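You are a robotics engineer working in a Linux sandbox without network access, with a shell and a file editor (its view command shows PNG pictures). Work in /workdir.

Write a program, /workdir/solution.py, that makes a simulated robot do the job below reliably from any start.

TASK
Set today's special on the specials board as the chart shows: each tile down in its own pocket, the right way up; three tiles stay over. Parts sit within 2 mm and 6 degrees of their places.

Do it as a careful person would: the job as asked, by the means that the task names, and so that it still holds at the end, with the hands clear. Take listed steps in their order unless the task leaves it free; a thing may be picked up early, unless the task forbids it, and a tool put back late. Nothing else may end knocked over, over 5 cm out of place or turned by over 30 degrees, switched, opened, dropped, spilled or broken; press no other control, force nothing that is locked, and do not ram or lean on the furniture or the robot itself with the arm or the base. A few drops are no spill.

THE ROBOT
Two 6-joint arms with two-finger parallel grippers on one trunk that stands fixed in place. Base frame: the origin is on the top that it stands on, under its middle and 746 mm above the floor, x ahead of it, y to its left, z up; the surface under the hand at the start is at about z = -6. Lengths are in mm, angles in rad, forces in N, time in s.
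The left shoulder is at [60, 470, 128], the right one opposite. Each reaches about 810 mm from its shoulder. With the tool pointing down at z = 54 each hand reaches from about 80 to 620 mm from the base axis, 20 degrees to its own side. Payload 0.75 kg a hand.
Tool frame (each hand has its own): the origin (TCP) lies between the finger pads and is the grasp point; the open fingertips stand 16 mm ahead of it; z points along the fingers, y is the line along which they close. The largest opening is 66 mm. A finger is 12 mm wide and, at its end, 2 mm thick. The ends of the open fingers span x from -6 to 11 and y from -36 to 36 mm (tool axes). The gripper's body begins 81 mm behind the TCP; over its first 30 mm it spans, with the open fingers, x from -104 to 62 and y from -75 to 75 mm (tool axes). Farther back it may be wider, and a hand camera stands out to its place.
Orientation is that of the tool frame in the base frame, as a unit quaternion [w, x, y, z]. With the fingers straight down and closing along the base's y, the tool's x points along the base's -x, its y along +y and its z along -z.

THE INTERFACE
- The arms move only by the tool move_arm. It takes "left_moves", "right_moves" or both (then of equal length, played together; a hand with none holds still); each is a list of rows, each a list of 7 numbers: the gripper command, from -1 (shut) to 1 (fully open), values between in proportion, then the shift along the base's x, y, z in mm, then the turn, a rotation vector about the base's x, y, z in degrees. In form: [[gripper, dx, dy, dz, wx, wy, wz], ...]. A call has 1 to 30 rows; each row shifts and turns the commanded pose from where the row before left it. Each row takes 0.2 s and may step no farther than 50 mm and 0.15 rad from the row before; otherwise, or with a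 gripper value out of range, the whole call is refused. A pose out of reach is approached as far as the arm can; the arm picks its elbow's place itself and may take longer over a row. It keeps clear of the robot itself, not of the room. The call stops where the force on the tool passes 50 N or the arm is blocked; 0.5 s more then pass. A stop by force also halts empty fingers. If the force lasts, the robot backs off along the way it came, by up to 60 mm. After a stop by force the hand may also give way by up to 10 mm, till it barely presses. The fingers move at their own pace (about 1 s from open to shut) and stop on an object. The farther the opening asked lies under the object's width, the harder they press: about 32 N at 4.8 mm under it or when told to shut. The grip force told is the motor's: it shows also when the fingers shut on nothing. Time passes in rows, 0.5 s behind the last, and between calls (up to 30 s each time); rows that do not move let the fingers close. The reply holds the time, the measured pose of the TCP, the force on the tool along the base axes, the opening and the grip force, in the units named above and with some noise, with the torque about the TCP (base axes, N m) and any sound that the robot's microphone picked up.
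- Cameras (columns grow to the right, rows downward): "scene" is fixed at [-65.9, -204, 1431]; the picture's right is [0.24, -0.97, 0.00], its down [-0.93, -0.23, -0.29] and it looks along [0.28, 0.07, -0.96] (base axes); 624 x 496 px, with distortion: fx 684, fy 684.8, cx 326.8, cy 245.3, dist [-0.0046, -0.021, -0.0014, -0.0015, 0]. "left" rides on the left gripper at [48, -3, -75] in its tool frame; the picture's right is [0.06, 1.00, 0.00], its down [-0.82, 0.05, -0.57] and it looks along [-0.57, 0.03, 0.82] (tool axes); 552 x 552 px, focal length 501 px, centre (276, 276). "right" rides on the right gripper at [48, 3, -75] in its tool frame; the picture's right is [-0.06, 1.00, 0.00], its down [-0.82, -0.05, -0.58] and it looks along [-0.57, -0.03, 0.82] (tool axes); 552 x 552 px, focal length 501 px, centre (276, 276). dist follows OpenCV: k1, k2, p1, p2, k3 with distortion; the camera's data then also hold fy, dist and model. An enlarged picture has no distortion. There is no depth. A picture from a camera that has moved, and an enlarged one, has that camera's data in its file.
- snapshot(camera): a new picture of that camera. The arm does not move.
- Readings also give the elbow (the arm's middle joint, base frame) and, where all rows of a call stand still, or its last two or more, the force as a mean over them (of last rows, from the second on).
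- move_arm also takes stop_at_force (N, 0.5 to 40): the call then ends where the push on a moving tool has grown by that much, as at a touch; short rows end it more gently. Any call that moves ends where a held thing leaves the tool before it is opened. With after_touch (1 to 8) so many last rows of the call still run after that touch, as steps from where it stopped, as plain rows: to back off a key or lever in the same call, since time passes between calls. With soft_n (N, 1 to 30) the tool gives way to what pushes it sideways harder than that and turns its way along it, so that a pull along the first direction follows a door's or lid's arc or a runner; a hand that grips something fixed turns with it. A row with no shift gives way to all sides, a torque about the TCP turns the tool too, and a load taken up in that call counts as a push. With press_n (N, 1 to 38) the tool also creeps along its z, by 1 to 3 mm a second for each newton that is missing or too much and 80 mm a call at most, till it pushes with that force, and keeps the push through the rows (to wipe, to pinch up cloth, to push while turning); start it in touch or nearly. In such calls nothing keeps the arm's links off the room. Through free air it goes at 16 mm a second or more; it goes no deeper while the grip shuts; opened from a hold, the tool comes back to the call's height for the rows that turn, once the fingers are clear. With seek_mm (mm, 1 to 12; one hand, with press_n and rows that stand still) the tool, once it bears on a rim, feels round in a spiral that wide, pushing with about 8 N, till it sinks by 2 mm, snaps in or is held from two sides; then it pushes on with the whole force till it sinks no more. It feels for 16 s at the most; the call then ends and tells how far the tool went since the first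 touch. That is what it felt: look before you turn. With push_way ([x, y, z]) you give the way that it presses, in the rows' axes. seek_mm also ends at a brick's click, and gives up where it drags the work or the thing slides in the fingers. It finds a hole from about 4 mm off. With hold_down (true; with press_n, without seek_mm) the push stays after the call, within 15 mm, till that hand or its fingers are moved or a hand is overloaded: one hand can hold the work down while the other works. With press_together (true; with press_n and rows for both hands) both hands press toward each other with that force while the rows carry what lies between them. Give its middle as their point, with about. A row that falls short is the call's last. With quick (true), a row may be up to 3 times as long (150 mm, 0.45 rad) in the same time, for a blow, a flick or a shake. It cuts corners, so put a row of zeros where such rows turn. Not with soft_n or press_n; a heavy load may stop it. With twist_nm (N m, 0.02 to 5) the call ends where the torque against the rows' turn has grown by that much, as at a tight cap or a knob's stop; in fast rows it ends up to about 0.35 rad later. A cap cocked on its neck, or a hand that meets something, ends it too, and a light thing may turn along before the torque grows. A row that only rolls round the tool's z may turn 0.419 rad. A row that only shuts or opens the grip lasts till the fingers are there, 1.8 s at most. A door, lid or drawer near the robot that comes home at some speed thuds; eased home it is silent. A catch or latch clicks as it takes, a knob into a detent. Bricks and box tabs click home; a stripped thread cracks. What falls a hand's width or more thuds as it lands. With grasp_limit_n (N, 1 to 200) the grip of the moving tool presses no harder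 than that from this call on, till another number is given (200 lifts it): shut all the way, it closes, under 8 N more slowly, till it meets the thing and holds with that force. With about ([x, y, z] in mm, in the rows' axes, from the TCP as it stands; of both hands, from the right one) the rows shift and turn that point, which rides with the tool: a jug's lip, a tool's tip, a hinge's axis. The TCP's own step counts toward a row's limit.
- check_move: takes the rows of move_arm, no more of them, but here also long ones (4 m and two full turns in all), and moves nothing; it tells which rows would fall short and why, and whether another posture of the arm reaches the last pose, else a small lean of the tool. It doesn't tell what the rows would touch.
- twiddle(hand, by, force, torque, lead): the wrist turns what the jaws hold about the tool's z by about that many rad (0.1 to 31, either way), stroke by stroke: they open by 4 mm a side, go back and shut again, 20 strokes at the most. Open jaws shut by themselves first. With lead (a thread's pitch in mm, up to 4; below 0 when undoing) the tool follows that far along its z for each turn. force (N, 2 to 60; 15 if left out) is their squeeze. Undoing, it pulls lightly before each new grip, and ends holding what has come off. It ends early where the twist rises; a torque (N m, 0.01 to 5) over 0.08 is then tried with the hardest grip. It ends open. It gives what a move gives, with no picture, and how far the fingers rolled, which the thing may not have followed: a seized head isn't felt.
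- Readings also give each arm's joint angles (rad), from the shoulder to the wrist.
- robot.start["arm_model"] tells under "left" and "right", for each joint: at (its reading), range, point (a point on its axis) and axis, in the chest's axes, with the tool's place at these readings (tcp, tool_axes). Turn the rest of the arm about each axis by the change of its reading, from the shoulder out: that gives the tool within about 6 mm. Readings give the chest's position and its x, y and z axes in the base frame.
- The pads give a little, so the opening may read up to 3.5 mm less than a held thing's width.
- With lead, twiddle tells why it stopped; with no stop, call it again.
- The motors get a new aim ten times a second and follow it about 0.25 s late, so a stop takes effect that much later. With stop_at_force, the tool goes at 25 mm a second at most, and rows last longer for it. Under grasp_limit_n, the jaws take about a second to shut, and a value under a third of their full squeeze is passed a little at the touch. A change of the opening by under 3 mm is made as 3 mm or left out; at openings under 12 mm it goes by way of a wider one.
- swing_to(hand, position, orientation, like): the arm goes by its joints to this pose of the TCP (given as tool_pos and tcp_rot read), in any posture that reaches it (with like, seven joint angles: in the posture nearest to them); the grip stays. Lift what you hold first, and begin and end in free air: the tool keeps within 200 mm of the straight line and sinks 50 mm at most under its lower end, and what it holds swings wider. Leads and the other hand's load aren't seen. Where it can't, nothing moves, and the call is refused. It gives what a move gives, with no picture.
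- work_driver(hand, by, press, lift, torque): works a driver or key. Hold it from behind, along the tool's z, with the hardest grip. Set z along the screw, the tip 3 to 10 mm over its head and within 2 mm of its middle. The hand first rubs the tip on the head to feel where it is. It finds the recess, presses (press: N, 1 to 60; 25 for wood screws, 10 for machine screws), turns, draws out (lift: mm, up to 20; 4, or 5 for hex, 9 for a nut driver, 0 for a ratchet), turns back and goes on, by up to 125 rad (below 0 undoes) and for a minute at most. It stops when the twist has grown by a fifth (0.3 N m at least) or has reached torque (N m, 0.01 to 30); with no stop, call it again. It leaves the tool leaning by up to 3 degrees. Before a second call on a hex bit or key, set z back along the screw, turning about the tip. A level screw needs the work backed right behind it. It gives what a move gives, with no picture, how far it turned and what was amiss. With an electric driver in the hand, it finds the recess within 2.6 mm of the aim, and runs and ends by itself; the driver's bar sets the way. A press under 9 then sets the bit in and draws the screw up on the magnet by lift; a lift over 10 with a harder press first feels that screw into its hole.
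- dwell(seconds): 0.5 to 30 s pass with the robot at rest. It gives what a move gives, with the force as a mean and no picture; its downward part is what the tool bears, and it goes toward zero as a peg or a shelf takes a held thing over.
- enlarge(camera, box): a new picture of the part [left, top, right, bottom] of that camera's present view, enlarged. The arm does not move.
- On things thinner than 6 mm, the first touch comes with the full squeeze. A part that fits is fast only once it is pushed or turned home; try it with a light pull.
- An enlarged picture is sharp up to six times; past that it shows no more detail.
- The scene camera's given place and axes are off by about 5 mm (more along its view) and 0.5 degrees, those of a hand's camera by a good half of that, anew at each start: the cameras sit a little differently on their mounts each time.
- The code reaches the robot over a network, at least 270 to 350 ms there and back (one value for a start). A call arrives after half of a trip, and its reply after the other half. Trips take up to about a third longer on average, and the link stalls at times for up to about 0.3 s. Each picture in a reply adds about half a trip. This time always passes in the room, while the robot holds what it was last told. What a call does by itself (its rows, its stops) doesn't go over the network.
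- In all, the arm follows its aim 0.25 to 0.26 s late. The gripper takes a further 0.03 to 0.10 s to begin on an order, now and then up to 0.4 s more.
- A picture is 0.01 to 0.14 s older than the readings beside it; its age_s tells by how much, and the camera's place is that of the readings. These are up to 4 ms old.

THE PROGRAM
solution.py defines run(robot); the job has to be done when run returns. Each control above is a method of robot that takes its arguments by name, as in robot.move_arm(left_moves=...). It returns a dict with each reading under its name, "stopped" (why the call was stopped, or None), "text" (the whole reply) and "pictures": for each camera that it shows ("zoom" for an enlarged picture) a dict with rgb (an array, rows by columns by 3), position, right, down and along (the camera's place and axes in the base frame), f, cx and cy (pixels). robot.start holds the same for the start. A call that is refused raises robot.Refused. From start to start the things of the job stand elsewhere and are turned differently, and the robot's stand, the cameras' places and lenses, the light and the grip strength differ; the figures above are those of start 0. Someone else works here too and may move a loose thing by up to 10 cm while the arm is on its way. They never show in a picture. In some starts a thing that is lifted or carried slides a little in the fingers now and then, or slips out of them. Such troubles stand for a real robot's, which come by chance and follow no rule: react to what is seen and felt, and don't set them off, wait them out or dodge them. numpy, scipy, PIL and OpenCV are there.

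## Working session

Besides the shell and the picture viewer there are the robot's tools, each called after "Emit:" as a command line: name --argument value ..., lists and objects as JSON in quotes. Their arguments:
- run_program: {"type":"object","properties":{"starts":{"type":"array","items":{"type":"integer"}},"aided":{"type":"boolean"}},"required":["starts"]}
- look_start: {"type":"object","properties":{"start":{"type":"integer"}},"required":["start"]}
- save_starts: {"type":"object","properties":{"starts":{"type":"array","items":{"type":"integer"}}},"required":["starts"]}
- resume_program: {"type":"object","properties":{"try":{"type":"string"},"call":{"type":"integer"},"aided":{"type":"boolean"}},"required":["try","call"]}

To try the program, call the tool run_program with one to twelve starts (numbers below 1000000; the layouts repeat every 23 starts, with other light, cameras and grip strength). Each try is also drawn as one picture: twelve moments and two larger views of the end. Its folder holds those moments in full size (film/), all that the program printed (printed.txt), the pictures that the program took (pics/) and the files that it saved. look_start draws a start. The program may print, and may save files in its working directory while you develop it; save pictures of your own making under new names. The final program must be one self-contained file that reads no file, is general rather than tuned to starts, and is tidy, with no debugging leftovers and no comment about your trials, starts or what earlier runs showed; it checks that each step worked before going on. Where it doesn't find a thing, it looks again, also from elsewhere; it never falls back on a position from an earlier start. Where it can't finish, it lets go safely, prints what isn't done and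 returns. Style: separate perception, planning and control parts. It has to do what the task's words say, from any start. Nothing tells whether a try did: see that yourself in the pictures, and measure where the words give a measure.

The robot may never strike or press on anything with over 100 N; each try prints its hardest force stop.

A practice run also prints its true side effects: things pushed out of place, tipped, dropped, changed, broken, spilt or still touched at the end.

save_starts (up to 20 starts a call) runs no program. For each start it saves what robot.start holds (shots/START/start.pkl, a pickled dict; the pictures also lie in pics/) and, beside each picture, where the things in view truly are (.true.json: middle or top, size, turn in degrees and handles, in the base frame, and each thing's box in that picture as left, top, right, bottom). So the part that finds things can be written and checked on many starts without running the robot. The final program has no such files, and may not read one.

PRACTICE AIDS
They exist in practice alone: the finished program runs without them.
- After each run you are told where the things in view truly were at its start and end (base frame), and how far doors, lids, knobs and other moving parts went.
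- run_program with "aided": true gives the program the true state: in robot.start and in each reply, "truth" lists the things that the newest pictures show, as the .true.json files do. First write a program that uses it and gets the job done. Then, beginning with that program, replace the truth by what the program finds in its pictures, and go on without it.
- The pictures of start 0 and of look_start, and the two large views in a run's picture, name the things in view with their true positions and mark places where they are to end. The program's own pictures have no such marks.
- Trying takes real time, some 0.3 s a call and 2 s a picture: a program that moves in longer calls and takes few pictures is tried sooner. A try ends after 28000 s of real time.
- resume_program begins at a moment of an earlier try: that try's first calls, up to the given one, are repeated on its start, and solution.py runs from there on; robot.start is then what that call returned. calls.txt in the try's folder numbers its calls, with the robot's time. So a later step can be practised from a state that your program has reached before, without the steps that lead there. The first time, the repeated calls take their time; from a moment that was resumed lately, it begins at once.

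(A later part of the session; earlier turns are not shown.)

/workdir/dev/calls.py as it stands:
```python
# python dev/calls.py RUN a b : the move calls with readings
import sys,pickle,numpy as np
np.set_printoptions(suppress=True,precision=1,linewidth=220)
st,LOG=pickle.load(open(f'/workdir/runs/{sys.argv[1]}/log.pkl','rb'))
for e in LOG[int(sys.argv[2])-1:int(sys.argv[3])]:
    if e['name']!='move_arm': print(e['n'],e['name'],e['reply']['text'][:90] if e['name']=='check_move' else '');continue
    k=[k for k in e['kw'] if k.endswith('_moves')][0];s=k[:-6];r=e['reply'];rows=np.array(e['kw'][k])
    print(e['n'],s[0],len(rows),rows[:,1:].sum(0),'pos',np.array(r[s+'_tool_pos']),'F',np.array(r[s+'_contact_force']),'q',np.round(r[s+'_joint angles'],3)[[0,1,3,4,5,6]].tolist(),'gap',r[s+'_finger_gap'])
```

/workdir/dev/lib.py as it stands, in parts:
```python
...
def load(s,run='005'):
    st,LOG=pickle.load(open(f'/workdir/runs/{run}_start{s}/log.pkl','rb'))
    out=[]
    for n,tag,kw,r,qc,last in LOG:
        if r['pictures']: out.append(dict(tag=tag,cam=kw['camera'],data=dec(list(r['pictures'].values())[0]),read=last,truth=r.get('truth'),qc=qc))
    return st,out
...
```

Emit:
run_program --starts '[2310,4608,4611,4612,4613,4614,4616,4617,4619,4620,4621,4622]' --aided true

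```text
start 2310: the program ran to its end; ended at 873 s after 616 calls; force stops 0; side effects: none; picture: runs/018_start2310/film.png
truly, at the start (base frame, mm): specials board middle [392.0, -12.0, 9.0], turned -83.0 degrees; letter tile middle [156.0, 374.0, 7.0], turned 165.0 degrees; letter tile middle [445.0, 287.0, 17.0], turned -90.0 degrees; letter tile middle [284.0, -267.0, 17.0], turned -5.0 degrees; letter tile middle [571.0, -370.0, 7.0], turned 103.0 degrees; letter tile middle [395.0, 215.0, 17.0], turned 165.0 degrees; letter tile middle [450.0, 206.0, 17.0], turned 3.0 degrees; letter tile middle [162.0, 252.0, 7.0], turned 54.0 degrees; letter tile middle [276.0, -333.0, 17.0], turned 133.0 degrees; letter tile middle [511.0, -401.0, 17.0], turned -10.0 degrees; letter tile middle [300.0, 178.0, 17.0], turned 6.0 degrees; letter tile middle [384.0, -343.0, 17.0], turned -88.0 degrees; price tile middle [366.0, -514.0, 7.0], turned -19.0 degrees; price tile middle [484.0, -285.0, 17.0], turned 35.0 degrees; price tile middle [409.0, 346.0, 17.0], turned 129.0 degrees; spare letter tile middle [379.0, -254.0, 17.0], turned -86.0 degrees
truly, at the end (base frame, mm): specials board middle [392.0, -12.0, 9.0], turned -83.0 degrees; letter tile middle [421.0, 93.0, 22.0], turned -83.0 degrees; letter tile middle [426.0, 53.0, 22.0], turned -83.0 degrees; letter tile middle [431.0, 14.0, 22.0], turned -83.0 degrees; letter tile middle [437.0, -26.0, 22.0], turned -83.0 degrees; letter tile middle [441.0, -66.0, 22.0], turned -83.0 degrees; letter tile middle [365.0, 45.0, 22.0], turned -83.0 degrees; letter tile middle [360.0, 85.0, 22.0], turned -83.0 degrees; letter tile middle [446.0, -106.0, 22.0], turned -83.0 degrees; letter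 tile middle [375.0, -33.0, 22.0], turned -83.0 degrees; letter tile middle [380.0, -74.0, 22.0], turned -83.0 degrees; letter tile middle [385.0, -114.0, 22.0], turned -83.0 degrees; price tile middle [303.0, 38.0, 22.0], turned -83.0 degrees; price tile middle [309.0, -2.0, 22.0], turned -83.0 degrees; price tile middle [313.0, -42.0, 22.0], turned -83.0 degrees; price tile middle [318.0, -82.0, 22.0], turned -83.0 degrees
The board is set as the chart shows.

start 4608: the program ran to its end; ended at 602 s after 430 calls; force stops 0; side effects: none; picture: runs/018_start4608/film.png
truly, at the start (base frame, mm): specials board middle [405.0, -70.0, 9.0], turned -98.0 degrees; letter tile middle [469.0, 224.0, 17.0], turned -103.0 degrees; letter tile middle [261.0, -303.0, 17.0], turned -12.0 degrees; letter tile middle [450.0, -424.0, 17.0], turned -136.0 degrees; letter tile middle [312.0, 176.0, 17.0], turned 167.0 degrees; letter tile middle [468.0, 167.0, 17.0], turned 118.0 degrees; letter tile middle [202.0, 269.0, 13.0], turned -22.0 degrees; letter tile middle [159.0, -376.0, 7.0], turned 26.0 degrees; letter tile middle [425.0, -557.0, 13.0], turned -177.0 degrees; letter tile middle [239.0, 57.0, 7.0], turned 61.0 degrees; letter tile middle [348.0, -392.0, 17.0], turned -95.0 degrees; price tile middle [246.0, -434.0, 17.0], turned 106.0 degrees; price tile middle [426.0, -356.0, 17.0], turned -5.0 degrees; price tile middle [451.0, 302.0, 17.0], turned 114.0 degrees; price tile middle [377.0, 246.0, 17.0], turned 179.0 degrees; spare letter tile middle [356.0, -304.0, 17.0], turned -94.0 degrees
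truly, at the end (base frame, mm): specials board middle [405.0, -70.0, 9.0], turned -98.0 degrees; letter tile middle [439.0, -135.0, 22.0], turned -97.0 degrees; letter tile middle [448.0, -56.0, 22.0], turned -98.0 degrees; letter tile middle [444.0, -95.0, 22.0], turned -98.0 degrees; letter tile middle [468.0, 167.0, 17.0], turned 118.0 degrees; letter tile middle [202.0, 269.0, 13.0], turned -22.0 degrees; letter tile middle [382.0, -87.0, 22.0], turned -98.0 degrees; letter tile middle [377.0, -127.0, 22.0], turned -98.0 degrees; letter tile middle [371.0, -167.0, 22.0], turned -98.0 degrees; price tile middle [331.0, 1.0, 22.0], turned -98.0 degrees; price tile middle [326.0, -39.0, 22.0], turned -97.0 degrees; price tile middle [451.0, 302.0, 17.0], turned 114.0 degrees; price tile middle [315.0, -118.0, 22.0], turned -98.0 degrees; spare letter tile middle [356.0, -304.0, 17.0], turned -94.0 degrees; tile board middle [348.0, -392.0, 4.0], turned -95.0 degrees; chart middle [653.0, -102.0, 131.0], turned -95.0 degrees
Stopped: a pose is out of reach.
Stopped: a pose is out of reach.
Not done: row 1 pocket 1, row 1 pocket 2, row 1 pocket 6, row 2 pocket 1, row 2 pocket 2, row 3 pocket 4, row 3 pocket 5

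start 4611: the program ran to its end; ended at 1153 s after 760 calls; force stops 0; side effects: none; picture: runs/018_start4611/film.png
truly, at the start (base frame, mm): specials board middle [381.0, 65.0, 9.0], turned -94.0 degrees; letter tile middle [251.0, 460.0, 17.0], turned 154.0 degrees; letter tile middle [470.0, 344.0, 17.0], turned 2.0 degrees; letter tile middle [277.0, -164.0, 17.0], turned -10.0 degrees; letter tile middle [422.0, -248.0, 17.0], turned 5.0 degrees; letter tile middle [352.0, 307.0, 17.0], turned 126.0 degrees; letter tile middle [520.0, 275.0, 17.0], turned -178.0 degrees; letter tile middle [217.0, 364.0, 7.0], turned -180.0 degrees; letter tile middle [305.0, -235.0, 17.0], turned 42.0 degrees; letter tile middle [559.0, -331.0, 7.0], turned -32.0 degrees; letter tile middle [325.0, 245.0, 17.0], turned -74.0 degrees; letter tile middle [368.0, -249.0, 17.0], turned -93.0 degrees; price tile middle [256.0, -373.0, 17.0], turned -9.0 degrees; price tile middle [561.0, -234.0, 7.0], turned -91.0 degrees; price tile middle [463.0, 509.0, 17.0], turned 87.0 degrees; price tile middle [397.0, 382.0, 17.0], turned -173.0 degrees
truly, at the end (base frame, mm): specials board middle [385.0, 63.0, 9.0], turned -95.0 degrees; letter tile middle [436.0, 159.0, 22.0], turned -94.0 degrees; letter tile middle [432.0, 120.0, 22.0], turned -95.0 degrees; letter tile middle [429.0, 79.0, 22.0], turned -95.0 degrees; letter tile middle [425.0, 41.0, 22.0], turned -95.0 degrees; letter tile middle [357.0, -35.0, 22.0], turned -95.0 degrees; letter tile middle [370.0, 124.0, 22.0], turned -95.0 degrees; letter tile middle [373.0, 165.0, 22.0], turned -95.0 degrees; letter tile middle [420.0, -40.0, 22.0], turned -95.0 degrees; letter tile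 middle [364.0, 45.0, 22.0], turned -95.0 degrees; letter tile middle [360.0, 5.0, 22.0], turned -95.0 degrees; letter tile middle [422.0, 0.0, 22.0], turned -95.0 degrees; price tile middle [309.0, 130.0, 22.0], turned -95.0 degrees; price tile middle [305.0, 90.0, 22.0], turned -95.0 degrees; price tile middle [302.0, 50.0, 22.0], turned -95.0 degrees; price tile middle [298.0, 11.0, 22.0], turned -95.0 degrees
The board is set as the chart shows.

start 4612: the program ran to its end; ended at 1078 s after 737 calls; force stops 0; side effects: none; picture: runs/018_start4612/film.png
truly, at the start (base frame, mm): specials board middle [374.0, -28.0, 1.0], turned -85.0 degrees; letter tile middle [254.0, 360.0, 9.0], turned 80.0 degrees; letter tile middle [462.0, 341.0, 9.0], turned 5.0 degrees; letter tile middle [235.0, -313.0, 9.0], turned 1.0 degrees; letter tile middle [507.0, -347.0, 6.0], turned 9.0 degrees; letter tile middle [379.0, 240.0, 9.0], turned -62.0 degrees; letter tile middle [557.0, 221.0, -1.0], turned -125.0 degrees; letter tile middle [241.0, 289.0, 9.0], turned -84.0 degrees; letter tile middle [265.0, -385.0, 9.0], turned -77.0 degrees; letter tile middle [473.0, -425.0, 9.0], turned 124.0 degrees; letter tile middle [286.0, 217.0, 9.0], turned 33.0 degrees; letter tile middle [341.0, -379.0, 9.0], turned -82.0 degrees; price tile middle [280.0, -490.0, 9.0], turned -145.0 degrees; price tile middle [445.0, -225.0, 9.0], turned -21.0 degrees; price tile middle [445.0, 423.0, 9.0], turned 50.0 degrees; price tile middle [334.0, 307.0, 9.0], turned -161.0 degrees
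truly, at the end (base frame, mm): specials board middle [374.0, -28.0, 1.0], turned -85.0 degrees; letter tile middle [409.0, 75.0, 14.0], turned -85.0 degrees; letter tile middle [421.0, -84.0, 14.0], turned -85.0 degrees; letter tile middle [415.0, -5.0, 14.0], turned -86.0 degrees; letter tile middle [418.0, -44.0, 14.0], turned -85.0 degrees; letter tile middle [411.0, 36.0, 14.0], turned -86.0 degrees; letter tile middle [349.0, 30.0, 14.0], turned -85.0 degrees; letter tile middle [346.0, 71.0, 14.0], turned -85.0 degrees; letter tile middle [425.0, -124.0, 14.0], turned -86.0 degrees; letter tile middle [356.0, -49.0, 14.0], turned -85.0 degrees; letter tile middle [360.0, -90.0, 14.0], turned -85.0 degrees; letter tile middle [362.0, -129.0, 14.0], turned -85.0 degrees; price tile middle [287.0, 26.0, 14.0], turned -85.0 degrees; price tile middle [290.0, -14.0, 14.0], turned -85.0 degrees; price tile middle [294.0, -54.0, 14.0], turned -85.0 degrees; price tile middle [297.0, -95.0, 14.0], turned -85.0 degrees
The board is set as the chart shows.

start 4613: the program ran to its end; ended at 942 s after 647 calls; force stops 0; side effects: none; picture: runs/018_start4613/film.png
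truly, at the start (base frame, mm): specials board middle [364.0, 52.0, 3.0], turned -94.0 degrees; letter tile middle [249.0, 506.0, 11.0], turned 138.0 degrees; letter tile middle [494.0, 382.0, 11.0], turned -97.0 degrees; letter tile middle [263.0, -165.0, 11.0], turned -11.0 degrees; letter tile middle [504.0, -248.0, 11.0], turned 177.0 degrees; letter tile middle [372.0, 302.0, 11.0], turned 35.0 degrees; letter tile middle [450.0, 254.0, 11.0], turned 22.0 degrees; letter tile middle [223.0, 396.0, 6.0], turned -175.0 degrees; letter tile middle [286.0, -300.0, 11.0], turned 35.0 degrees; letter tile middle [403.0, -392.0, 11.0], turned 85.0 degrees; letter tile middle [293.0, 356.0, 11.0], turned 116.0 degrees; letter tile middle [353.0, -252.0, 11.0], turned -94.0 degrees; price tile middle [239.0, -434.0, 1.0], turned 132.0 degrees; price tile middle [431.0, -167.0, 11.0], turned -45.0 degrees; price tile middle [479.0, 448.0, 11.0], turned 22.0 degrees; price tile middle [400.0, 395.0, 11.0], turned -175.0 degrees
truly, at the end (base frame, mm): specials board middle [364.0, 52.0, 3.0], turned -94.0 degrees; letter tile middle [413.0, 149.0, 16.0], turned -94.0 degrees; letter tile middle [401.0, -11.0, 16.0], turned -94.0 degrees; letter tile middle [407.0, 69.0, 16.0], turned -94.0 degrees; letter tile middle [404.0, 29.0, 16.0], turned -94.0 degrees; letter tile middle [410.0, 108.0, 16.0], turned -94.0 degrees; letter tile middle [348.0, 113.0, 16.0], turned -94.0 degrees; letter tile middle [351.0, 153.0, 16.0], turned -94.0 degrees; letter tile middle [398.0, -52.0, 16.0], turned -94.0 degrees; letter tile middle [343.0, 33.0, 16.0], turned -94.0 degrees; letter tile middle [339.0, -7.0, 16.0], turned -94.0 degrees; letter tile middle [337.0, -47.0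, 16.0], turned -94.0 degrees; price tile middle [287.0, 118.0, 16.0], turned -94.0 degrees; price tile middle [284.0, 77.0, 16.0], turned -94.0 degrees; price tile middle [281.0, 37.0, 16.0], turned -94.0 degrees; price tile middle [277.0, -2.0, 16.0], turned -94.0 degrees
The board is set as the chart shows.

start 4614: the program ran to its end; ended at 810 s after 581 calls; force stops 0; side effects: none; picture: runs/018_start4614/film.png
truly, at the start (base frame, mm): specials board middle [380.0, 26.0, 4.0], turned -94.0 degrees; letter tile middle [312.0, 508.0, 10.0], turned 12.0 degrees; letter tile middle [466.0, 390.0, 12.0], turned 137.0 degrees; letter tile middle [270.0, -198.0, 12.0], turned -15.0 degrees; letter tile middle [412.0, -279.0, 12.0], turned -20.0 degrees; letter tile middle [416.0, 236.0, 12.0], turned 174.0 degrees; letter tile middle [522.0, 285.0, 12.0], turned 49.0 degrees; letter tile middle [236.0, 333.0, 12.0], turned -62.0 degrees; letter tile middle [175.0, -309.0, 7.0], turned -13.0 degrees; letter tile middle [484.0, -425.0, 12.0], turned -75.0 degrees; letter tile middle [323.0, 303.0, 12.0], turned -85.0 degrees; letter tile middle [355.0, -290.0, 12.0], turned -98.0 degrees; price tile middle [269.0, -409.0, 12.0], turned 93.0 degrees; price tile middle [480.0, -266.0, 12.0], turned 5.0 degrees; price tile middle [517.0, 502.0, 12.0], turned -111.0 degrees; price tile middle [388.0, 365.0, 12.0], turned -169.0 degrees
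truly, at the end (base frame, mm): specials board middle [381.0, 26.0, 4.0], turned -94.0 degrees; letter tile middle [430.0, 123.0, 17.0], turned -94.0 degrees; letter tile middle [427.0, 83.0, 17.0], turned -94.0 degrees; letter tile middle [425.0, 43.0, 17.0], turned -94.0 degrees; letter tile middle [422.0, 3.0, 17.0], turned -94.0 degrees; letter tile middle [419.0, -37.0, 17.0], turned -94.0 degrees; letter tile middle [365.0, 87.0, 17.0], turned -94.0 degrees; letter tile middle [368.0, 127.0, 17.0], turned -94.0 degrees; letter tile middle [415.0, -77.0, 17.0], turned -94.0 degrees; letter tile middle [359.0, 7.0, 17.0], turned -94.0 degrees; letter tile middle [356.0, -32.0, 17.0], turned -94.0 degrees; letter tile middle [354.0, -72.0, 17.0], turned -94.0 degrees; price tile middle [304.0, 92.0, 17.0], turned -94.0 degrees; price tile middle [301.0, 52.0, 17.0], turned -94.0 degrees; price tile middle [297.0, 12.0, 17.0], turned -94.0 degrees; price tile middle [294.0, -28.0, 17.0], turned -94.0 degrees
The board is set as the chart shows.

start 4616: the program ran to its end; ended at 962 s after 671 calls; force stops 0; side effects: none; picture: runs/018_start4616/film.png
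truly, at the start (base frame, mm): specials board middle [382.0, -46.0, 1.0], turned -89.0 degrees; letter tile middle [235.0, 469.0, 5.0], turned 5.0 degrees; letter tile middle [463.0, 293.0, 9.0], turned -121.0 degrees; letter tile middle [276.0, -262.0, 9.0], turned -7.0 degrees; letter tile middle [447.0, -351.0, 9.0], turned 124.0 degrees; letter tile middle [316.0, 170.0, 9.0], turned 158.0 degrees; letter tile middle [452.0, 182.0, 9.0], turned 158.0 degrees; letter tile middle [200.0, 361.0, 9.0], turned -69.0 degrees; letter tile middle [179.0, -358.0, -1.0], turned 9.0 degrees; letter tile middle [416.0, -498.0, 5.0], turned 53.0 degrees; letter tile middle [161.0, 301.0, 8.0], turned -84.0 degrees; letter tile middle [372.0, -342.0, 9.0], turned -90.0 degrees; price tile middle [241.0, -491.0, 7.0], turned 126.0 degrees; price tile middle [469.0, -274.0, 9.0], turned 59.0 degrees; price tile middle [407.0, 411.0, 9.0], turned -53.0 degrees; spare letter tile middle [370.0, -253.0, 9.0], turned -88.0 degrees
truly, at the end (base frame, mm): specials board middle [382.0, -46.0, 1.0], turned -89.0 degrees; letter tile middle [423.0, 55.0, 14.0], turned -89.0 degrees; letter tile middle [426.0, -105.0, 14.0], turned -89.0 degrees; letter tile middle [424.0, -26.0, 14.0], turned -89.0 degrees; letter tile middle [425.0, -65.0, 14.0], turned -89.0 degrees; letter tile middle [424.0, 14.0, 14.0], turned -89.0 degrees; letter tile middle [361.0, 14.0, 14.0], turned -89.0 degrees; letter tile middle [360.0, 54.0, 14.0], turned -89.0 degrees; letter tile middle [426.0, -145.0, 14.0], turned -89.0 degrees; letter tile middle [363.0, -67.0, 14.0], turned -89.0 degrees; letter tile middle [364.0, -106.0, 14.0], turned -89.0 degrees; letter tile middle [364.0, -147.0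, 14.0], turned -89.0 degrees; price tile middle [299.0, 13.0, 14.0], turned -89.0 degrees; price tile middle [301.0, -28.0, 14.0], turned -89.0 degrees; price tile middle [301.0, -68.0, 14.0], turned -89.0 degrees; price tile middle [302.0, -108.0, 14.0], turned -89.0 degrees
The board is set as the chart shows.

start 4617: the program ran to its end; ended at 877 s after 609 calls; force stops 0; side effects: none; picture: runs/018_start4617/film.png
truly, at the start (base frame, mm): specials board middle [398.0, 22.0, 6.0], turned -95.0 degrees; letter tile middle [383.0, 393.0, 14.0], turned 86.0 degrees; letter tile middle [519.0, 308.0, 14.0], turned -110.0 degrees; letter tile middle [261.0, -212.0, 14.0], turned -17.0 degrees; letter tile middle [414.0, -334.0, 14.0], turned -140.0 degrees; letter tile middle [432.0, 219.0, 14.0], turned 136.0 degrees; letter tile middle [506.0, 211.0, 14.0], turned 48.0 degrees; letter tile middle [244.0, 369.0, 4.0], turned -124.0 degrees; letter tile middle [292.0, -278.0, 14.0], turned -21.0 degrees; letter tile middle [404.0, -454.0, 14.0], turned 51.0 degrees; letter tile middle [352.0, 249.0, 14.0], turned 73.0 degrees; letter tile middle [342.0, -307.0, 14.0], turned -100.0 degrees; price tile middle [148.0, -294.0, 4.0], turned 0.0 degrees; price tile middle [472.0, -206.0, 14.0], turned 89.0 degrees; price tile middle [567.0, 432.0, 14.0], turned 122.0 degrees; price tile middle [433.0, 347.0, 14.0], turned 178.0 degrees
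truly, at the end (base frame, mm): specials board middle [397.0, 22.0, 6.0], turned -95.0 degrees; letter tile middle [448.0, 119.0, 19.0], turned -95.0 degrees; letter tile middle [445.0, 78.0, 19.0], turned -95.0 degrees; letter tile middle [440.0, 38.0, 19.0], turned -95.0 degrees; letter tile middle [438.0, -2.0, 19.0], turned -95.0 degrees; letter tile middle [434.0, -42.0, 19.0], turned -95.0 degrees; letter tile middle [383.0, 84.0, 19.0], turned -95.0 degrees; letter tile middle [386.0, 124.0, 19.0], turned -95.0 degrees; letter tile middle [432.0, -81.0, 19.0], turned -95.0 degrees; letter tile middle [376.0, 4.0, 19.0], turned -95.0 degrees; letter tile middle [373.0, -35.0, 19.0], turned -95.0 degrees; letter tile middle [369.0, -76.0, 19.0], turned -95.0 degrees; price tile middle [320.0, 89.0, 19.0], turned -95.0 degrees; price tile middle [317.0, 50.0, 19.0], turned -95.0 degrees; price tile middle [314.0, 9.0, 19.0], turned -95.0 degrees; price tile middle [310.0, -31.0, 19.0], turned -95.0 degrees
The board is set as the chart shows.

start 4619: the program ran to its end; ended at 1025 s after 760 calls; force stops 0; side effects: none; picture: runs/018_start4619/film.png
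truly, at the start (base frame, mm): specials board middle [399.0, 23.0, 1.0], turned -95.0 degrees; letter tile middle [294.0, 467.0, 9.0], turned -177.0 degrees; letter tile middle [558.0, 344.0, 6.0], turned -168.0 degrees; letter tile middle [260.0, -192.0, 9.0], turned -20.0 degrees; letter tile middle [466.0, -352.0, 9.0], turned -94.0 degrees; letter tile middle [417.0, 299.0, 9.0], turned 67.0 degrees; letter tile middle [510.0, 223.0, 5.0], turned -101.0 degrees; letter tile middle [265.0, 401.0, 9.0], turned -34.0 degrees; letter tile middle [209.0, -289.0, 9.0], turned -155.0 degrees; letter tile middle [427.0, -447.0, 9.0], turned -99.0 degrees; letter tile middle [332.0, 333.0, 9.0], turned -34.0 degrees; letter tile middle [335.0, -292.0, 9.0], turned -103.0 degrees; price tile middle [188.0, -360.0, 9.0], turned 139.0 degrees; price tile middle [447.0, -254.0, 9.0], turned -48.0 degrees; price tile middle [565.0, 481.0, 9.0], turned -161.0 degrees; price tile middle [395.0, 393.0, 9.0], turned -177.0 degrees
truly, at the end (base frame, mm): specials board middle [399.0, 24.0, 1.0], turned -95.0 degrees; letter tile middle [449.0, 120.0, 14.0], turned -95.0 degrees; letter tile middle [436.0, -39.0, 14.0], turned -95.0 degrees; letter tile middle [443.0, 40.0, 14.0], turned -95.0 degrees; letter tile middle [439.0, 0.0, 14.0], turned -95.0 degrees; letter tile middle [446.0, 80.0, 14.0], turned -95.0 degrees; letter tile middle [384.0, 85.0, 14.0], turned -95.0 degrees; letter tile middle [387.0, 125.0, 14.0], turned -95.0 degrees; letter tile middle [432.0, -80.0, 14.0], turned -95.0 degrees; letter tile middle [377.0, 5.0, 14.0], turned -95.0 degrees; letter tile middle [373.0, -34.0, 14.0], turned -95.0 degrees; letter tile middle [370.0, -75.0, 14.0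], turned -95.0 degrees; price tile middle [322.0, 90.0, 14.0], turned -95.0 degrees; price tile middle [319.0, 51.0, 14.0], turned -95.0 degrees; price tile middle [315.0, 11.0, 14.0], turned -95.0 degrees; price tile middle [312.0, -29.0, 14.0], turned -94.0 degrees
The board is set as the chart shows.

start 4620: the program ran to its end; ended at 784 s after 539 calls; force stops 0; side effects: none; picture: runs/018_start4620/film.png
truly, at the start (base frame, mm): specials board middle [384.0, -58.0, 2.0], turned -85.0 degrees; letter tile middle [245.0, 294.0, 10.0], turned 90.0 degrees; letter tile middle [461.0, 216.0, 10.0], turned 6.0 degrees; letter tile middle [306.0, -285.0, 10.0], turned -1.0 degrees; letter tile middle [499.0, -354.0, 10.0], turned 91.0 degrees; letter tile middle [322.0, 140.0, 10.0], turned -98.0 degrees; letter tile middle [385.0, 170.0, 10.0], turned 66.0 degrees; letter tile middle [161.0, 238.0, 10.0], turned -65.0 degrees; letter tile middle [237.0, -418.0, 4.0], turned -166.0 degrees; letter tile middle [575.0, -437.0, 10.0], turned -53.0 degrees; letter tile middle [188.0, 109.0, 10.0], turned -74.0 degrees; letter tile middle [410.0, -354.0, 10.0], turned -84.0 degrees; price tile middle [328.0, -536.0, 0.0], turned 21.0 degrees; price tile middle [474.0, -278.0, 10.0], turned -72.0 degrees; price tile middle [384.0, 404.0, 10.0], turned 39.0 degrees; price tile middle [310.0, 266.0, 10.0], turned -162.0 degrees
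truly, at the end (base frame, mm): specials board middle [384.0, -58.0, 2.0], turned -85.0 degrees; letter tile middle [418.0, 46.0, 15.0], turned -85.0 degrees; letter tile middle [430.0, -115.0, 15.0], turned -85.0 degrees; letter tile middle [424.0, -34.0, 15.0], turned -85.0 degrees; letter tile middle [427.0, -74.0, 15.0], turned -86.0 degrees; letter tile middle [421.0, 6.0, 15.0], turned -85.0 degrees; letter tile middle [359.0, 0.0, 15.0], turned -85.0 degrees; letter tile middle [356.0, 40.0, 15.0], turned -85.0 degrees; letter tile middle [434.0, -154.0, 15.0], turned -85.0 degrees; letter tile middle [366.0, -79.0, 15.0], turned -85.0 degrees; letter tile middle [368.0, -119.0, 15.0], turned -85.0 degrees; letter tile middle [372.0, -160.0, 15.0], turned -85.0 degrees; price tile middle [297.0, -5.0, 15.0], turned -85.0 degrees; price tile middle [300.0, -44.0, 15.0], turned -85.0 degrees; price tile middle [304.0, -84.0, 15.0], turned -85.0 degrees; price tile middle [307.0, -124.0, 15.0], turned -85.0 degrees
The board is set as the chart shows.

start 4621: the program ran to its end; ended at 676 s after 478 calls; force stops 0; side effects: none; picture: runs/018_start4621/film.png
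truly, at the start (base frame, mm): specials board middle [419.0, -23.0, 7.0], turned -93.0 degrees; letter tile middle [297.0, 355.0, 15.0], turned -54.0 degrees; letter tile middle [572.0, 295.0, 11.0], turned 39.0 degrees; letter tile middle [240.0, -303.0, 15.0], turned 1.0 degrees; letter tile middle [464.0, -359.0, 15.0], turned -141.0 degrees; letter tile middle [396.0, 160.0, 15.0], turned -168.0 degrees; letter tile middle [459.0, 171.0, 15.0], turned -7.0 degrees; letter tile middle [269.0, 288.0, 15.0], turned 103.0 degrees; letter tile middle [251.0, -381.0, 15.0], turned 99.0 degrees; letter tile middle [416.0, -518.0, 10.0], turned -79.0 degrees; letter tile middle [330.0, 197.0, 15.0], turned -151.0 degrees; letter tile middle [345.0, -369.0, 15.0], turned -82.0 degrees; price tile middle [237.0, -504.0, 15.0], turned 165.0 degrees; price tile middle [564.0, -329.0, 5.0], turned 163.0 degrees; price tile middle [537.0, 367.0, 15.0], turned -47.0 degrees; price tile middle [395.0, 282.0, 15.0], turned -176.0 degrees
truly, at the end (base frame, mm): specials board middle [418.0, -23.0, 7.0], turned -92.0 degrees; letter tile middle [458.0, -84.0, 20.0], turned -92.0 degrees; letter tile middle [461.0, -4.0, 20.0], turned -92.0 degrees; letter tile middle [459.0, -45.0, 20.0], turned -92.0 degrees; letter tile middle [463.0, 36.0, 20.0], turned -92.0 degrees; letter tile middle [459.0, 171.0, 15.0], turned -7.0 degrees; letter tile middle [269.0, 288.0, 15.0], turned 103.0 degrees; letter tile middle [456.0, -125.0, 20.0], turned -92.0 degrees; letter tile middle [397.0, -42.0, 20.0], turned -92.0 degrees; letter tile middle [236.0, -16.0, 5.0], turned -91.0 degrees; letter tile middle [393.0, -122.0, 20.0], turned -92.0 degrees; price tile middle [338.0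, 41.0, 20.0], turned -92.0 degrees; price tile middle [337.0, 0.0, 20.0], turned -92.0 degrees; price tile middle [537.0, 367.0, 15.0], turned -47.0 degrees; price tile middle [334.0, -79.0, 20.0], turned -93.0 degrees; chart middle [663.0, -59.0, 129.0], turned -92.0 degrees
Stopped: a pose is out of reach.
Stopped: a pose is out of reach.
Not done: row 1 pocket 1, row 1 pocket 2, row 2 pocket 1, row 2 pocket 2, row 2 pocket 5, row 3 pocket 4

start 4622: the program ran to its end; ended at 989 s after 680 calls; force stops 0; side effects: none; picture: runs/018_start4622/film.png
truly, at the start (base frame, mm): specials board middle [380.0, -12.0, 1.0], turned -97.0 degrees; letter tile middle [256.0, 397.0, 9.0], turned -47.0 degrees; letter tile middle [455.0, 296.0, 9.0], turned -98.0 degrees; letter tile middle [271.0, -240.0, 9.0], turned -8.0 degrees; letter tile middle [445.0, -303.0, 9.0], turned 115.0 degrees; letter tile middle [357.0, 245.0, 9.0], turned -148.0 degrees; letter tile middle [554.0, 266.0, -1.0], turned 147.0 degrees; letter tile middle [303.0, -322.0, 9.0], turned -175.0 degrees; letter tile middle [407.0, -511.0, -1.0], turned 53.0 degrees; letter tile middle [289.0, 220.0, 9.0], turned -86.0 degrees; letter tile middle [366.0, -322.0, 9.0], turned -91.0 degrees; price tile middle [338.0, -480.0, 4.0], turned 148.0 degrees; price tile middle [544.0, -271.0, 4.0], turned -94.0 degrees; price tile middle [504.0, 402.0, 9.0], turned 63.0 degrees; price tile middle [361.0, 310.0, 9.0], turned -176.0 degrees; spare letter tile middle [366.0, -233.0, 9.0], turned -89.0 degrees
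truly, at the end (base frame, mm): specials board middle [380.0, -12.0, 1.0], turned -97.0 degrees; letter tile middle [434.0, 83.0, 14.0], turned -97.0 degrees; letter tile middle [415.0, -77.0, 14.0], turned -97.0 degrees; letter tile middle [424.0, 2.0, 14.0], turned -97.0 degrees; letter tile middle [419.0, -37.0, 14.0], turned -97.0 degrees; letter tile middle [430.0, 42.0, 14.0], turned -97.0 degrees; letter tile middle [368.0, 50.0, 14.0], turned -97.0 degrees; letter tile middle [372.0, 90.0, 14.0], turned -97.0 degrees; letter tile middle [410.0, -117.0, 14.0], turned -97.0 degrees; letter tile middle [358.0, -30.0, 14.0], turned -97.0 degrees; letter tile middle [354.0, -69.0, 14.0], turned -97.0 degrees; letter tile middle [348.0, -109.0, 14.0], turned -97.0 degrees; price tile middle [306.0, 58.0, 14.0], turned -97.0 degrees; price tile middle [302.0, 18.0, 14.0], turned -97.0 degrees; price tile middle [296.0, -22.0, 14.0], turned -97.0 degrees; price tile middle [292.0, -62.0, 14.0], turned -97.0 degrees
The board is set as the chart shows.
```

```bash
cd /workdir && python dev/stats.py 018 2>&1 | grep -v "slides" | cut -c1-220; for s in 4608 4621; do grep -m1 -B14 -A6 "pose is out" runs/018_start$s/trace.txt | cut -c1-200; done
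```

```text
018_start2310 616  872.1  END real 908 cpu 55 | goes {1: 14, 2: 1} asides 8 checks 15 / 15 refind 0 searches 1
     1 x MISHAP the tile doesn't show in the hand ['293']
018_start4608 430  601.7  END real 611 cpu 34 | goes {1: 8, 2: 1} asides 6 checks 9 / 8 refind 0 searches 1
     22 x MISHAP a pose is out of reach ['386', '388', '390', '392', '395', '398']
018_start4611 760 1152.4  END real 1118 cpu 71 | goes {1: 15} asides 14 checks 21 / 21 refind 0 searches 3
     board [(381.0, 65.0, -94.0), (382.0, 64.0, -94.0), (385.0, 63.0, -95.0)]
018_start4612 737 1077.8  END real 1069 cpu 65 | goes {1: 14, 2: 1} asides 14 checks 15 / 15 refind 0 searches 2
018_start4613 647  941.4  END real 978 cpu 61 | goes {1: 13, 2: 1, 4: 1} asides 10 checks 15 / 15 refind 2 searches 1
018_start4614 581  809.4  END real 833 cpu 54 | goes {1: 15} asides 6 checks 15 / 15 refind 0 searches 1
     board [(380.0, 26.0, -94.0), (381.0, 26.0, -94.0)]
018_start4616 671  960.9  END real 970 cpu 59 | goes {1: 15} asides 10 checks 15 / 15 refind 0 searches 2
018_start4617 609  876.2  END real 896 cpu 55 | goes {1: 15} asides 10 checks 15 / 15 refind 0 searches 1
     board [(398.0, 22.0, -95.0), (397.0, 22.0, -95.0)]
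018_start4619 760 1024.6  END real 1070 cpu 66 | goes {1: 14, 5: 1, 2: 1} asides 10 checks 15 / 15 refind 1 searches 2
     1 x MISHAP the hand is held off its goal ['292']
     board [(399.0, 23.0, -95.0), (399.0, 24.0, -95.0)]
018_start4620 539  783.5  END real 836 cpu 52 | goes {1: 14, 2: 1} asides 2 checks 15 / 15 refind 0 searches 1
018_start4621 478  675.7  END real 688 cpu 39 | goes {1: 9, 0: 1, 2: 1} asides 6 checks 10 / 9 refind 0 searches 1
     22 x MISHAP a pose is out of reach ['345', '440', '442', '444', '446', '448']
     board [(419.0, -23.0, -93.0), (418.0, -23.0, -92.0)]
018_start4622 680  988.3  END real 1000 cpu 63 | goes {1: 14, 2: 1} asides 14 checks 15 / 15 refind 0 searches 1
 368  522.3    settle [4] [ 0.8  0.4 -2.2  0.3  0.1  0.2]
 375  529.7    settle [7] [ 1.1  0.6  1.1 -0.4 -0.1 -0.1]
 376  529.7     sight_held [1] [7.4 0.7 8.5] [  0.  -18.2  -0.1] gap 40.7
 376  529.7     fit_board -> Fit([401.9 -71.   20.2] h-97.3 t0.1 s0.91 n31)
 376  529.7    sight_both [1] tile-seat [ 1.2  0.4  8.1 -0.5  0.5 -0.1] seat-known [-0.4 -1.  -0.1  0.1 -0.   0.2]
 381  535.9    settle [5] [-0.3  0.4 -1.1  0.   0.2  0.1]
 384  539.1    lower [3] [-0.5  0.2  0.8  0.5  0.4 -0.1]
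 385  539.1     sight_held [1] [7.4 0.6 8.5] [ -0.2 -18.3  -0.1] gap 40.7
 385  539.1     fit_board -> Fit([401.8 -71.1  20.1] h-97.3 t0.1 s0.94 n31)
 385  539.1    sight_both [1] tile-seat [-0.4  0.2 -0.5  0.6  0.7 -0.1] seat-known [-0.5 -1.1 -0.3  0.1 -0.   0.2]
 385  539.1   let_go
 386  541.6    set_opening [1] 54.0 gap 53.9
 386  541.6   check_seat (2,4)
 386  541.6    look [ 313.47 -119.13   33.16] 150.0 (left,left,right) R
 386  541.6     MISHAP a pose is out of reach
 386  541.6  recover (2,4) 1
 387  543.1   let_go
 388  544.7    set_opening [1] 65.9 gap 65.8
 388  544.7  move_tile <0 [ 312.6 -120.1   32.3] h-97.3 t0.9> (2,4)
 388  544.7   take <0 [ 312.6 -120.1   32.3] h-97.3 t0.9> (2,4)
 388  544.7     MISHAP a pose is out of reach
 332  477.7     note -> (<Y! [324.1 193.9  22.7] h-151.6 t1.0>,<0! [389.6 279.7  22.5] h-176.2 t1.0>)
 332  477.7    sight_tile -> <Y! [324.1 193.9  22.7] h-151.6 t1.0>
 332  477.7    plan_grasp -> G(left [332.8 198.6  28.2] h28.3 t23.0 w42c0.18)
 334  481.0    settle [1] [ 0.1 -0.9  0.5  0.  -0.3  0.2]
 335  481.0     note -> (<Y! [324.2 193.8  23.3] h-151.7 t4.6>)
 335  481.0    sight_tile -> <Y! [324.2 193.8  23.3] h-151.7 t4.6>
 337  484.0    settle [2] [-0.2 -0.9 -1.   0.1 -0.1 -0.4]
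 340  487.1    lower [3] [ 0.2  0.5  0.1  0.1  0.3 -0.1]
 341  488.8    set_opening [1] 30.0 gap 40.8
 343  490.0   sight_held [1] [ 7.5 -0.3  9.7] [ -0.9 -28.7  -0.4] gap 40.8
 343  490.0   insert (1,4)
 345  494.7     sight_held [1] [7.  0.2 8.6] [  3.5 -17.2   0.7] gap 40.8
 345  494.7     fit_board -> Fit([410.9 -26.   15.8] h-92.6 t0.0 s0.95 n42)
 345  494.7    sight_both [1] tile-seat [ -0.6   0.   43.6 -11.9  -3.8  -0.4] seat-known [-0.2  0.4 -0.   0.   0.  -0. ]
 345  494.7     MISHAP a pose is out of reach
 345  494.7  recover (1,4) 1
 346  497.1   set_aside (1,4)
 346  497.1    resting_place -> [228.3 -18.2  12.8] h-92.6 t0.0
 348  500.5    settle [1] [ 0.3  2.5 -0.6  0.1 -0.1  0.3]
 357  509.9    lower [9] [ 0.3 -0.   0.8  0.6  0.1  0. ]
 357  509.9    let_go
```

```bash
cd /workdir && python dev/calls.py 018_start4608 378 388;  awk '$1>=357 && $1<=441' runs/018_start4621/trace.txt | grep -v "note\|fit_board\|look" | cut -c1-160 | tail -32; python dev/calls.py 018_start4621 436 440; grep -n "set_aside\|plan_grasp\|resting\|sight_held\|insert" runs/018_start4611/trace.txt | awk '{$1="";print}' | cut -c1-110 | head -70
```

```text
378 l 1 [ 1.1 -3.5  3.3 -0.6 -0.7  0.5] pos [ 315.5 -115.4   42.1] F [-7.9 16.4 -1. ] q [1.119, 0.984, 0.627, 0.14, 1.248, 2.424] gap 40.7
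379 l 1 [-1.4  3.4 -7.   1.   0.5  0. ] pos [ 314.2 -113.3   36. ] F [-3.4  9.1 -0.3] q [1.119, 0.995, 0.625, 0.14, 1.258, 2.424] gap 40.7
380 l 1 [ 1.3 -1.8 18.  -1.6 -0.9  0.3] pos [ 314.6 -113.4   35.9] F [  5.5 -10.8  -3.7] q [1.119, 0.981, 0.653, 0.138, 1.232, 2.429] gap 40.7
381 l 1 [ 0.2 -0.1  2.1 -0.2 -0.1  0. ] pos [ 314.7 -113.3   37.8] F [ 4.4 -6.8 -2.8] q [1.119, 0.981, 0.646, 0.136, 1.241, 2.431] gap 40.7
382 l 1 [  0.6  -1.1 -14.8   0.8   0.4   0. ] pos [ 316.4 -116.3   40.7] F [-6.9 17.6 -1.8] q [1.119, 0.99, 0.623, 0.136, 1.244, 2.429] gap 40.7
383 l 1 [-1.6  3.3 -8.2  1.1  0.5 -0. ] pos [ 316.1 -114.9   35.6] F [-3.   6.2  2.2] q [1.119, 0.993, 0.63, 0.136, 1.243, 2.431] gap 40.7
384 l 1 [-0.9  0.9 -2.9  0.4  0.2 -0. ] pos [ 314.5 -113.5   32.8] F [-6.4 16.5 -0.2] q [1.119, 0.998, 0.627, 0.136, 1.251, 2.429] gap 40.7
385 snapshot 
386 l 3 [0. 0. 0. 0. 0. 0.] pos [ 314.4 -112.6   30.4] F [-7.7 16.9 -0.2] q [1.119, 1.005, 0.621, 0.136, 1.26, 2.431] gap 53.9
387 l 3 [0. 0. 0. 0. 0. 0.] pos [ 314.4 -112.6   30.4] F [-7.4 17.2 -0.5] q [1.119, 1.005, 0.621, 0.136, 1.26, 2.431] gap 53.9
388 l 3 [0. 0. 0. 0. 0. 0.] pos [ 314.4 -112.6   30.6] F [-6.8 16.5 -0.7] q [1.119, 1.005, 0.621, 0.136, 1.26, 2.431] gap 65.8
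 405  571.3    set_opening [1] 54.0 gap 54.0
 405  571.3   check_seat (2,4)
 408  573.6    is_seated [0] True 0 [ 0.4  0.2 -1.2 -0.1 -0.5 -0.5]
 408  573.6   check_seat -> True
 408  573.6  move_tile <E! [389.9 157.4  22.7] h-168.2 t0.5> (0,1)
 408  573.6   take <E! [389.9 157.4  22.7] h-168.2 t0.5> (0,1)
 408  573.6    plan_grasp -> G(left [388.5 157.   29.9] h-168.2 t8.0 w42c0.03)
 411  585.0    sight_tile -> <E! [389.3 156.4  22.8] h-168.6 t0.1>
 411  585.0    plan_grasp -> G(left [387.9 156.1  30.1] h-168.6 t8.0 w42c0.03)
 413  588.1    settle [1] [ 1.5  1.1  1.  -0.   0.   0.2]
 414  588.1    sight_tile -> <E! [389.5 156.4  22.9] h-168.5 t0.9>
 415  590.1    settle [1] [ 0.1 -0.2  0.4 -0.3  0.6  0.3]
 417  592.1    lower [2] [-0.2  0.7 -0.   0.3  0.2  0.2]
 418  593.8    set_opening [1] 30.0 gap 40.8
 420  595.0   sight_held [1] [ 2.7 -0.3  6.4] [-0.6  8.6 -0.1] gap 40.8
 420  595.0   insert (0,1)
 422  599.3     sight_held [1] [ 3.1 -0.4  6.7] [-0.6  6.4 -0.1] gap 40.8
 422  599.3    sight_both [1] tile-seat [-0.9  0.4 41.1 -2.2 -0.  -0.4] seat-known [ 0.4 -0.3  0.2 -0.  -0.  -0. ]
 423  601.3    settle [1] [-0.4  0.4  1.6 -0.3  0.1  0.3]
 427  605.5    settle [4] [-0.8 -0.7  0.4  0.1 -0.2  0.1]
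 428  605.5     sight_held [1] [ 3.1 -0.5  6.9] [-1.4  5.8 -0.3] gap 40.8
 428  605.5    sight_both [1] tile-seat [-0.3 -0.5  7.  -0.4 -0.9  0.4] seat-known [ 0.4 -0.3  0.4 -0.  -0.  -0. ]
 436  615.0    settle [8] [ 0.5 -0.9  0.1  0.1 -0.  -0.1]
 438  617.1    lower [2] [-0.7  0.2  0.5  0.6  0.4 -0.2]
 439  617.1     sight_held [1] [ 2.9 -0.5  7.1] [-1.1  5.1 -0.5] gap 40.8
 439  617.1    sight_both [1] tile-seat [-0.  -0.7 -1.1 -0.2  0.6 -0. ] seat-known [-0.1  0.3  0.5  0.  -0.   0. ]
 439  617.1   let_go
 440  620.1    set_opening [1] 54.0 gap 54.0
 440  620.1   check_seat (0,1)
 440  620.1     MISHAP a pose is out of reach
 440  620.1  recover (0,1) 3
 441  621.5   let_go
436 l 1 [ 1.7 -2.4  4.  -0.6 -0.6 -0. ] pos [463.5  28.8  43.4] F [-15.   15.3  -1.7] q [0.803, 0.988, 0.586, 0.08, 1.494, -0.82] gap 40.8
437 l 1 [-0.2  0.4 -3.5  0.2  0.2  0. ] pos [464.   27.5  40.4] F [ 5.5 -6.2  4.7] q [0.805, 0.991, 0.592, 0.08, 1.484, -0.822] gap 40.8
438 l 1 [ 1.5  7.1 -7.4  0.9  0.9  0.6] pos [462.3  29.8  36.8] F [ 5.8 -7.9  5.3] q [0.803, 0.995, 0.597, 0.08, 1.489, -0.822] gap 40.8
439 snapshot 
440 l 3 [0. 0. 0. 0. 0. 0.] pos [462.6  29.3  36.1] F [  9.8 -10.3   1.5] q [0.803, 0.995, 0.6, 0.08, 1.485, -0.822] gap 54.0
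 47 94.6 plan_grasp -> G(right [ 426.4 -243.6 29.5] h94.3 t0.0 w34c0.22)
 49 106.3 plan_grasp -> G(right [ 423.4 -245.8 33. ] h94.4 t1.1 w34c0.20)
 58 116.3 sight_held [1] [ 3.2 -0.3 6.7] [ 0.3 0. -89.7] gap 32.8
 58 116.3 set_aside (0,3)
 58 116.3 resting_place -> [202.4 77.1 16.5] h130.8 t0.0
 66 132.1 set_aside -> <B [202.5 76.5 16.3] h130.8 t0.3>
 68 137.3 plan_grasp -> G(left [204.9 73.7 22.5] h-49.2 t0.3 w42c0.02)
 70 141.0 plan_grasp -> G(left [198.9 73.3 21.6] h-139.2 t1.0 w34c0.20)
 81 156.1 sight_held [1] [ 3.8 -0.3 6.7] [-0.6 -1. 89.9] gap 32.8
 81 156.1 set_aside (0,3)
 81 156.1 resting_place -> [197.2 7.3 16.5] h85.8 t0.0
 91 169.6 set_aside -> <B [198.2 6.9 15.9] h86.1 t0.1>
 91 169.6 plan_grasp -> G(left [197.9 3.2 22.1] h-93.9 t0.1 w42c0.01)
 94 174.6 plan_grasp -> G(left [197.9 3.3 21.5] h-94.0 t0.8 w42c0.01)
 106 187.8 sight_held [1] [ 2. -0.2 4.2] [-0.2 -0.2 -0.4] gap 40.7
 106 187.8 insert (0,3)
 108 194.3 sight_held [1] [ 2.2 -0.2 4.1] [ 0.2 -0.9 -0.2] gap 40.7
 112 198.4 sight_held [1] [ 2.2 -0.2 4.1] [ 0.1 -1. -0.2] gap 40.7
 119 205.5 sight_held [1] [ 2.2 -0.2 4.1] [ 0.1 -1. -0.2] gap 40.7
 123 210.7 plan_grasp -> G(left [365.2 305.4 29.5] h-53.8 t8.0 w42c0.03)
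 125 217.5 plan_grasp -> G(left [361.6 307.9 33.2] h35.9 t1.0 w34c0.20)
 134 230.1 sight_held [1] [ 2.4 -0.2 5.6] [ 1.1 0.4 89.9] gap 32.8
 134 230.1 set_aside (1,5)
 134 230.1 resting_place -> [197.3 6.9 16.5] h-94.2 t0.0
 142 246.8 set_aside -> <E [196.8 7.1 15.4] h-94.4 t0.4>
 144 251.6 plan_grasp -> G(right [197.1 10.7 21.6] h85.6 t0.4 w42c0.02)
 146 254.9 plan_grasp -> G(right [197.1 11. 22.2] h85.5 t1.3 w42c0.00)
 156 265.9 sight_held [1] [ 4.1 -0.3 6.2] [ 0.2 -0.1 0. ] gap 40.7
 156 265.9 insert (1,5)
 158 268.7 sight_held [1] [ 4.1 -0.3 6. ] [-0.2 -0.1 -0.1] gap 40.7
 161 271.6 sight_held [1] [ 4.1 -0.3 6. ] [-0.2 -0.1 -0.1] gap 40.7
 166 276.6 sight_held [1] [ 4.1 -0.3 6.2] [-0.1 -0.5 -0. ] gap 40.7
 170 281.8 plan_grasp -> G(right [ 281.4 -164.4 29.5] h78.9 t0.0 w34c0.20)
 172 285.3 plan_grasp -> G(right [ 279.7 -160.5 32.4] h79.3 t1.0 w34c0.20)
 183 298.5 sight_held [1] [ 4.1 -0.3 6.4] [ 0.5 -0.3 -89.8] gap 32.8
 183 298.5 set_aside (0,2)
 183 298.5 resting_place -> [197.7 6.7 16.5] h-94.2 t0.0
 193 314.6 set_aside -> <U [197.9 7.5 16.3] h-94.4 t0.1>
 195 321.0 plan_grasp -> G(left [197.6 3.8 22.5] h-94.4 t0.1 w42c0.02)
 197 324.3 plan_grasp -> G(left [197.4 4.4 21.5] h-94.4 t0.5 w42c0.00)
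 206 334.6 sight_held [1] [ 3.3 -0.3 6.2] [-0.7 -0.2 -0. ] gap 40.7
 206 334.6 insert (0,2)
 208 338.1 sight_held [1] [ 3.4 -0.3 6.1] [-0.1 -0.2 0.2] gap 40.7
 214 344.2 sight_held [1] [ 3.4 -0.2 6.4] [ 0.6 -0.4 0.1] gap 40.7
 225 356.0 sight_held [1] [ 3.5 -0.2 6. ] [ 0.1 -0.6 0.2] gap 40.7
 229 361.2 plan_grasp -> G(left [333. 244. 29.5] h-75.0 t0.0 w42c0.00)
 231 364.9 plan_grasp -> G(left [331.2 241. 33.1] h-74.9 t0.9 w42c0.00)
 241 376.4 sight_held [1] [ 1.9 -0.4 6.2] [-1.1 -0. -0.3] gap 40.9
 241 376.4 insert (1,4)
 243 380.3 sight_held [1] [ 1.9 -0.3 6.2] [-0.8 0.4 -0.2] gap 40.9
 248 385.7 sight_held [1] [ 1.9 -0.3 6.2] [-0.7 0.2 -0.2] gap 40.9
 252 389.8 sight_held [1] [ 1.9 -0.3 6.2] [-0.7 0.1 -0.2] gap 40.9
 256 394.8 plan_grasp -> G(left [408. 381.6 32.8] h6.5 t1.1 w42c0.01)
 258 401.3 plan_grasp -> G(left [407.8 381.2 32.7] h6.3 t1.2 w42c0.01)
 268 412.6 sight_held [1] [ 2. -0.2 3.7] [ 0.3 -0.8 -0.1] gap 40.7
 268 412.6 insert (2,4)
 270 418.5 sight_held [1] [ 2.7 -0.1 3.4] [ 1.1 -3.7 0.1] gap 40.7
 274 422.8 sight_held [1] [ 2.6 -0.1 3.6] [ 0.6 -3.8 0. ] gap 40.7
 283 432.1 sight_held [1] [ 2.7 -0.1 3.6] [ 0.5 -4. 0. ] gap 40.7
 287 437.4 plan_grasp -> G(left [481.9 341.2 32.2] h1.5 t1.7 w42c0.00)
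 289 443.2 plan_grasp -> G(left [480.4 341.1 33.6] h1.1 t1.3 w42c0.00)
 299 454.2 sight_held [1] [ 2.3 -0.3 3.9] [-0. 2.9 -0.1] gap 40.7
 299 454.2 insert (0,1)
 301 458.4 sight_held [1] [ 2.9 -0.3 4. ] [-0.2 -0.3 -0.1] gap 40.7
 304 461.4 sight_held [1] [ 3. -0.3 3.7] [-0. -0.6 -0.1] gap 40.7
 309 466.6 sight_held [1] [ 2.9 -0.4 4.1] [-0.1 -1.8 -0.1] gap 40.7
 314 471.8 plan_grasp -> G(left [264.2 462.2 29.5] h-26.4 t0.0 w42c0.01)
 317 477.1 plan_grasp -> G(left [262.5 457.8 33.4] h-26.5 t1.2 w42c0.01)
 327 489.6 sight_held [1] [ 2.1 -0.4 3.7] [-0.5 -1.4 -0.4] gap 40.7
 327 489.6 insert (0,0)
```

```bash
cd /workdir && cat > dev/bmove.py <<'E'
import sys,glob,pickle
for d in sorted(glob.glob(f'/workdir/runs/{sys.argv[1]}*')):
    st,LOG=pickle.load(open(d+'/log.pkl','rb'));last=None;out=[];pn=0
    for e in LOG:
        if not e['reply']['pictures']: continue
        for t in e['reply'].get('truth') or []:
            if t['name']=='specials board':
                b=(*t['centre'][:2],t['yaw'])
                if last and b!=last: out.append((pn,e['n'],b))
                last=b;pn=e['n']
    if out: print(d.split('/')[-1],out)
E
python dev/bmove.py 018; awk '($1>=66 && $1<=70) || ($1>=123 && $1<=125)' runs/018_start4611/trace.txt | grep note | cut -c1-300
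```

```text
018_start4611 [(283, 287, (382.0, 64.0, -94.0)), (457, 461, (385.0, 63.0, -95.0))]
018_start4614 [(74, 78, (381.0, 26.0, -94.0)), (113, 117, (380.0, 26.0, -94.0)), (241, 245, (381.0, 26.0, -94.0))]
018_start4617 [(213, 217, (397.0, 22.0, -95.0))]
018_start4619 [(189, 198, (399.0, 24.0, -95.0)), (361, 365, (399.0, 23.0, -95.0)), (471, 476, (399.0, 24.0, -95.0))]
018_start4621 [(118, 122, (418.0, -23.0, -92.0))]
  70  141.0     note -> (<B! [201.8  75.7  15.4] h130.8 t1.0>,<? [220.1  97.2  23.3] h-49.0 t0.0>)
 123  210.7    note -> (<B! [424.7  40.6  31.8] h-94.1 t0.7>)
 125  217.5     note -> (<E! [358.7 305.7  27. ] h125.9 t1.0>,<? [383.7 322.9  23.3] h-54.2 t0.0>)
```

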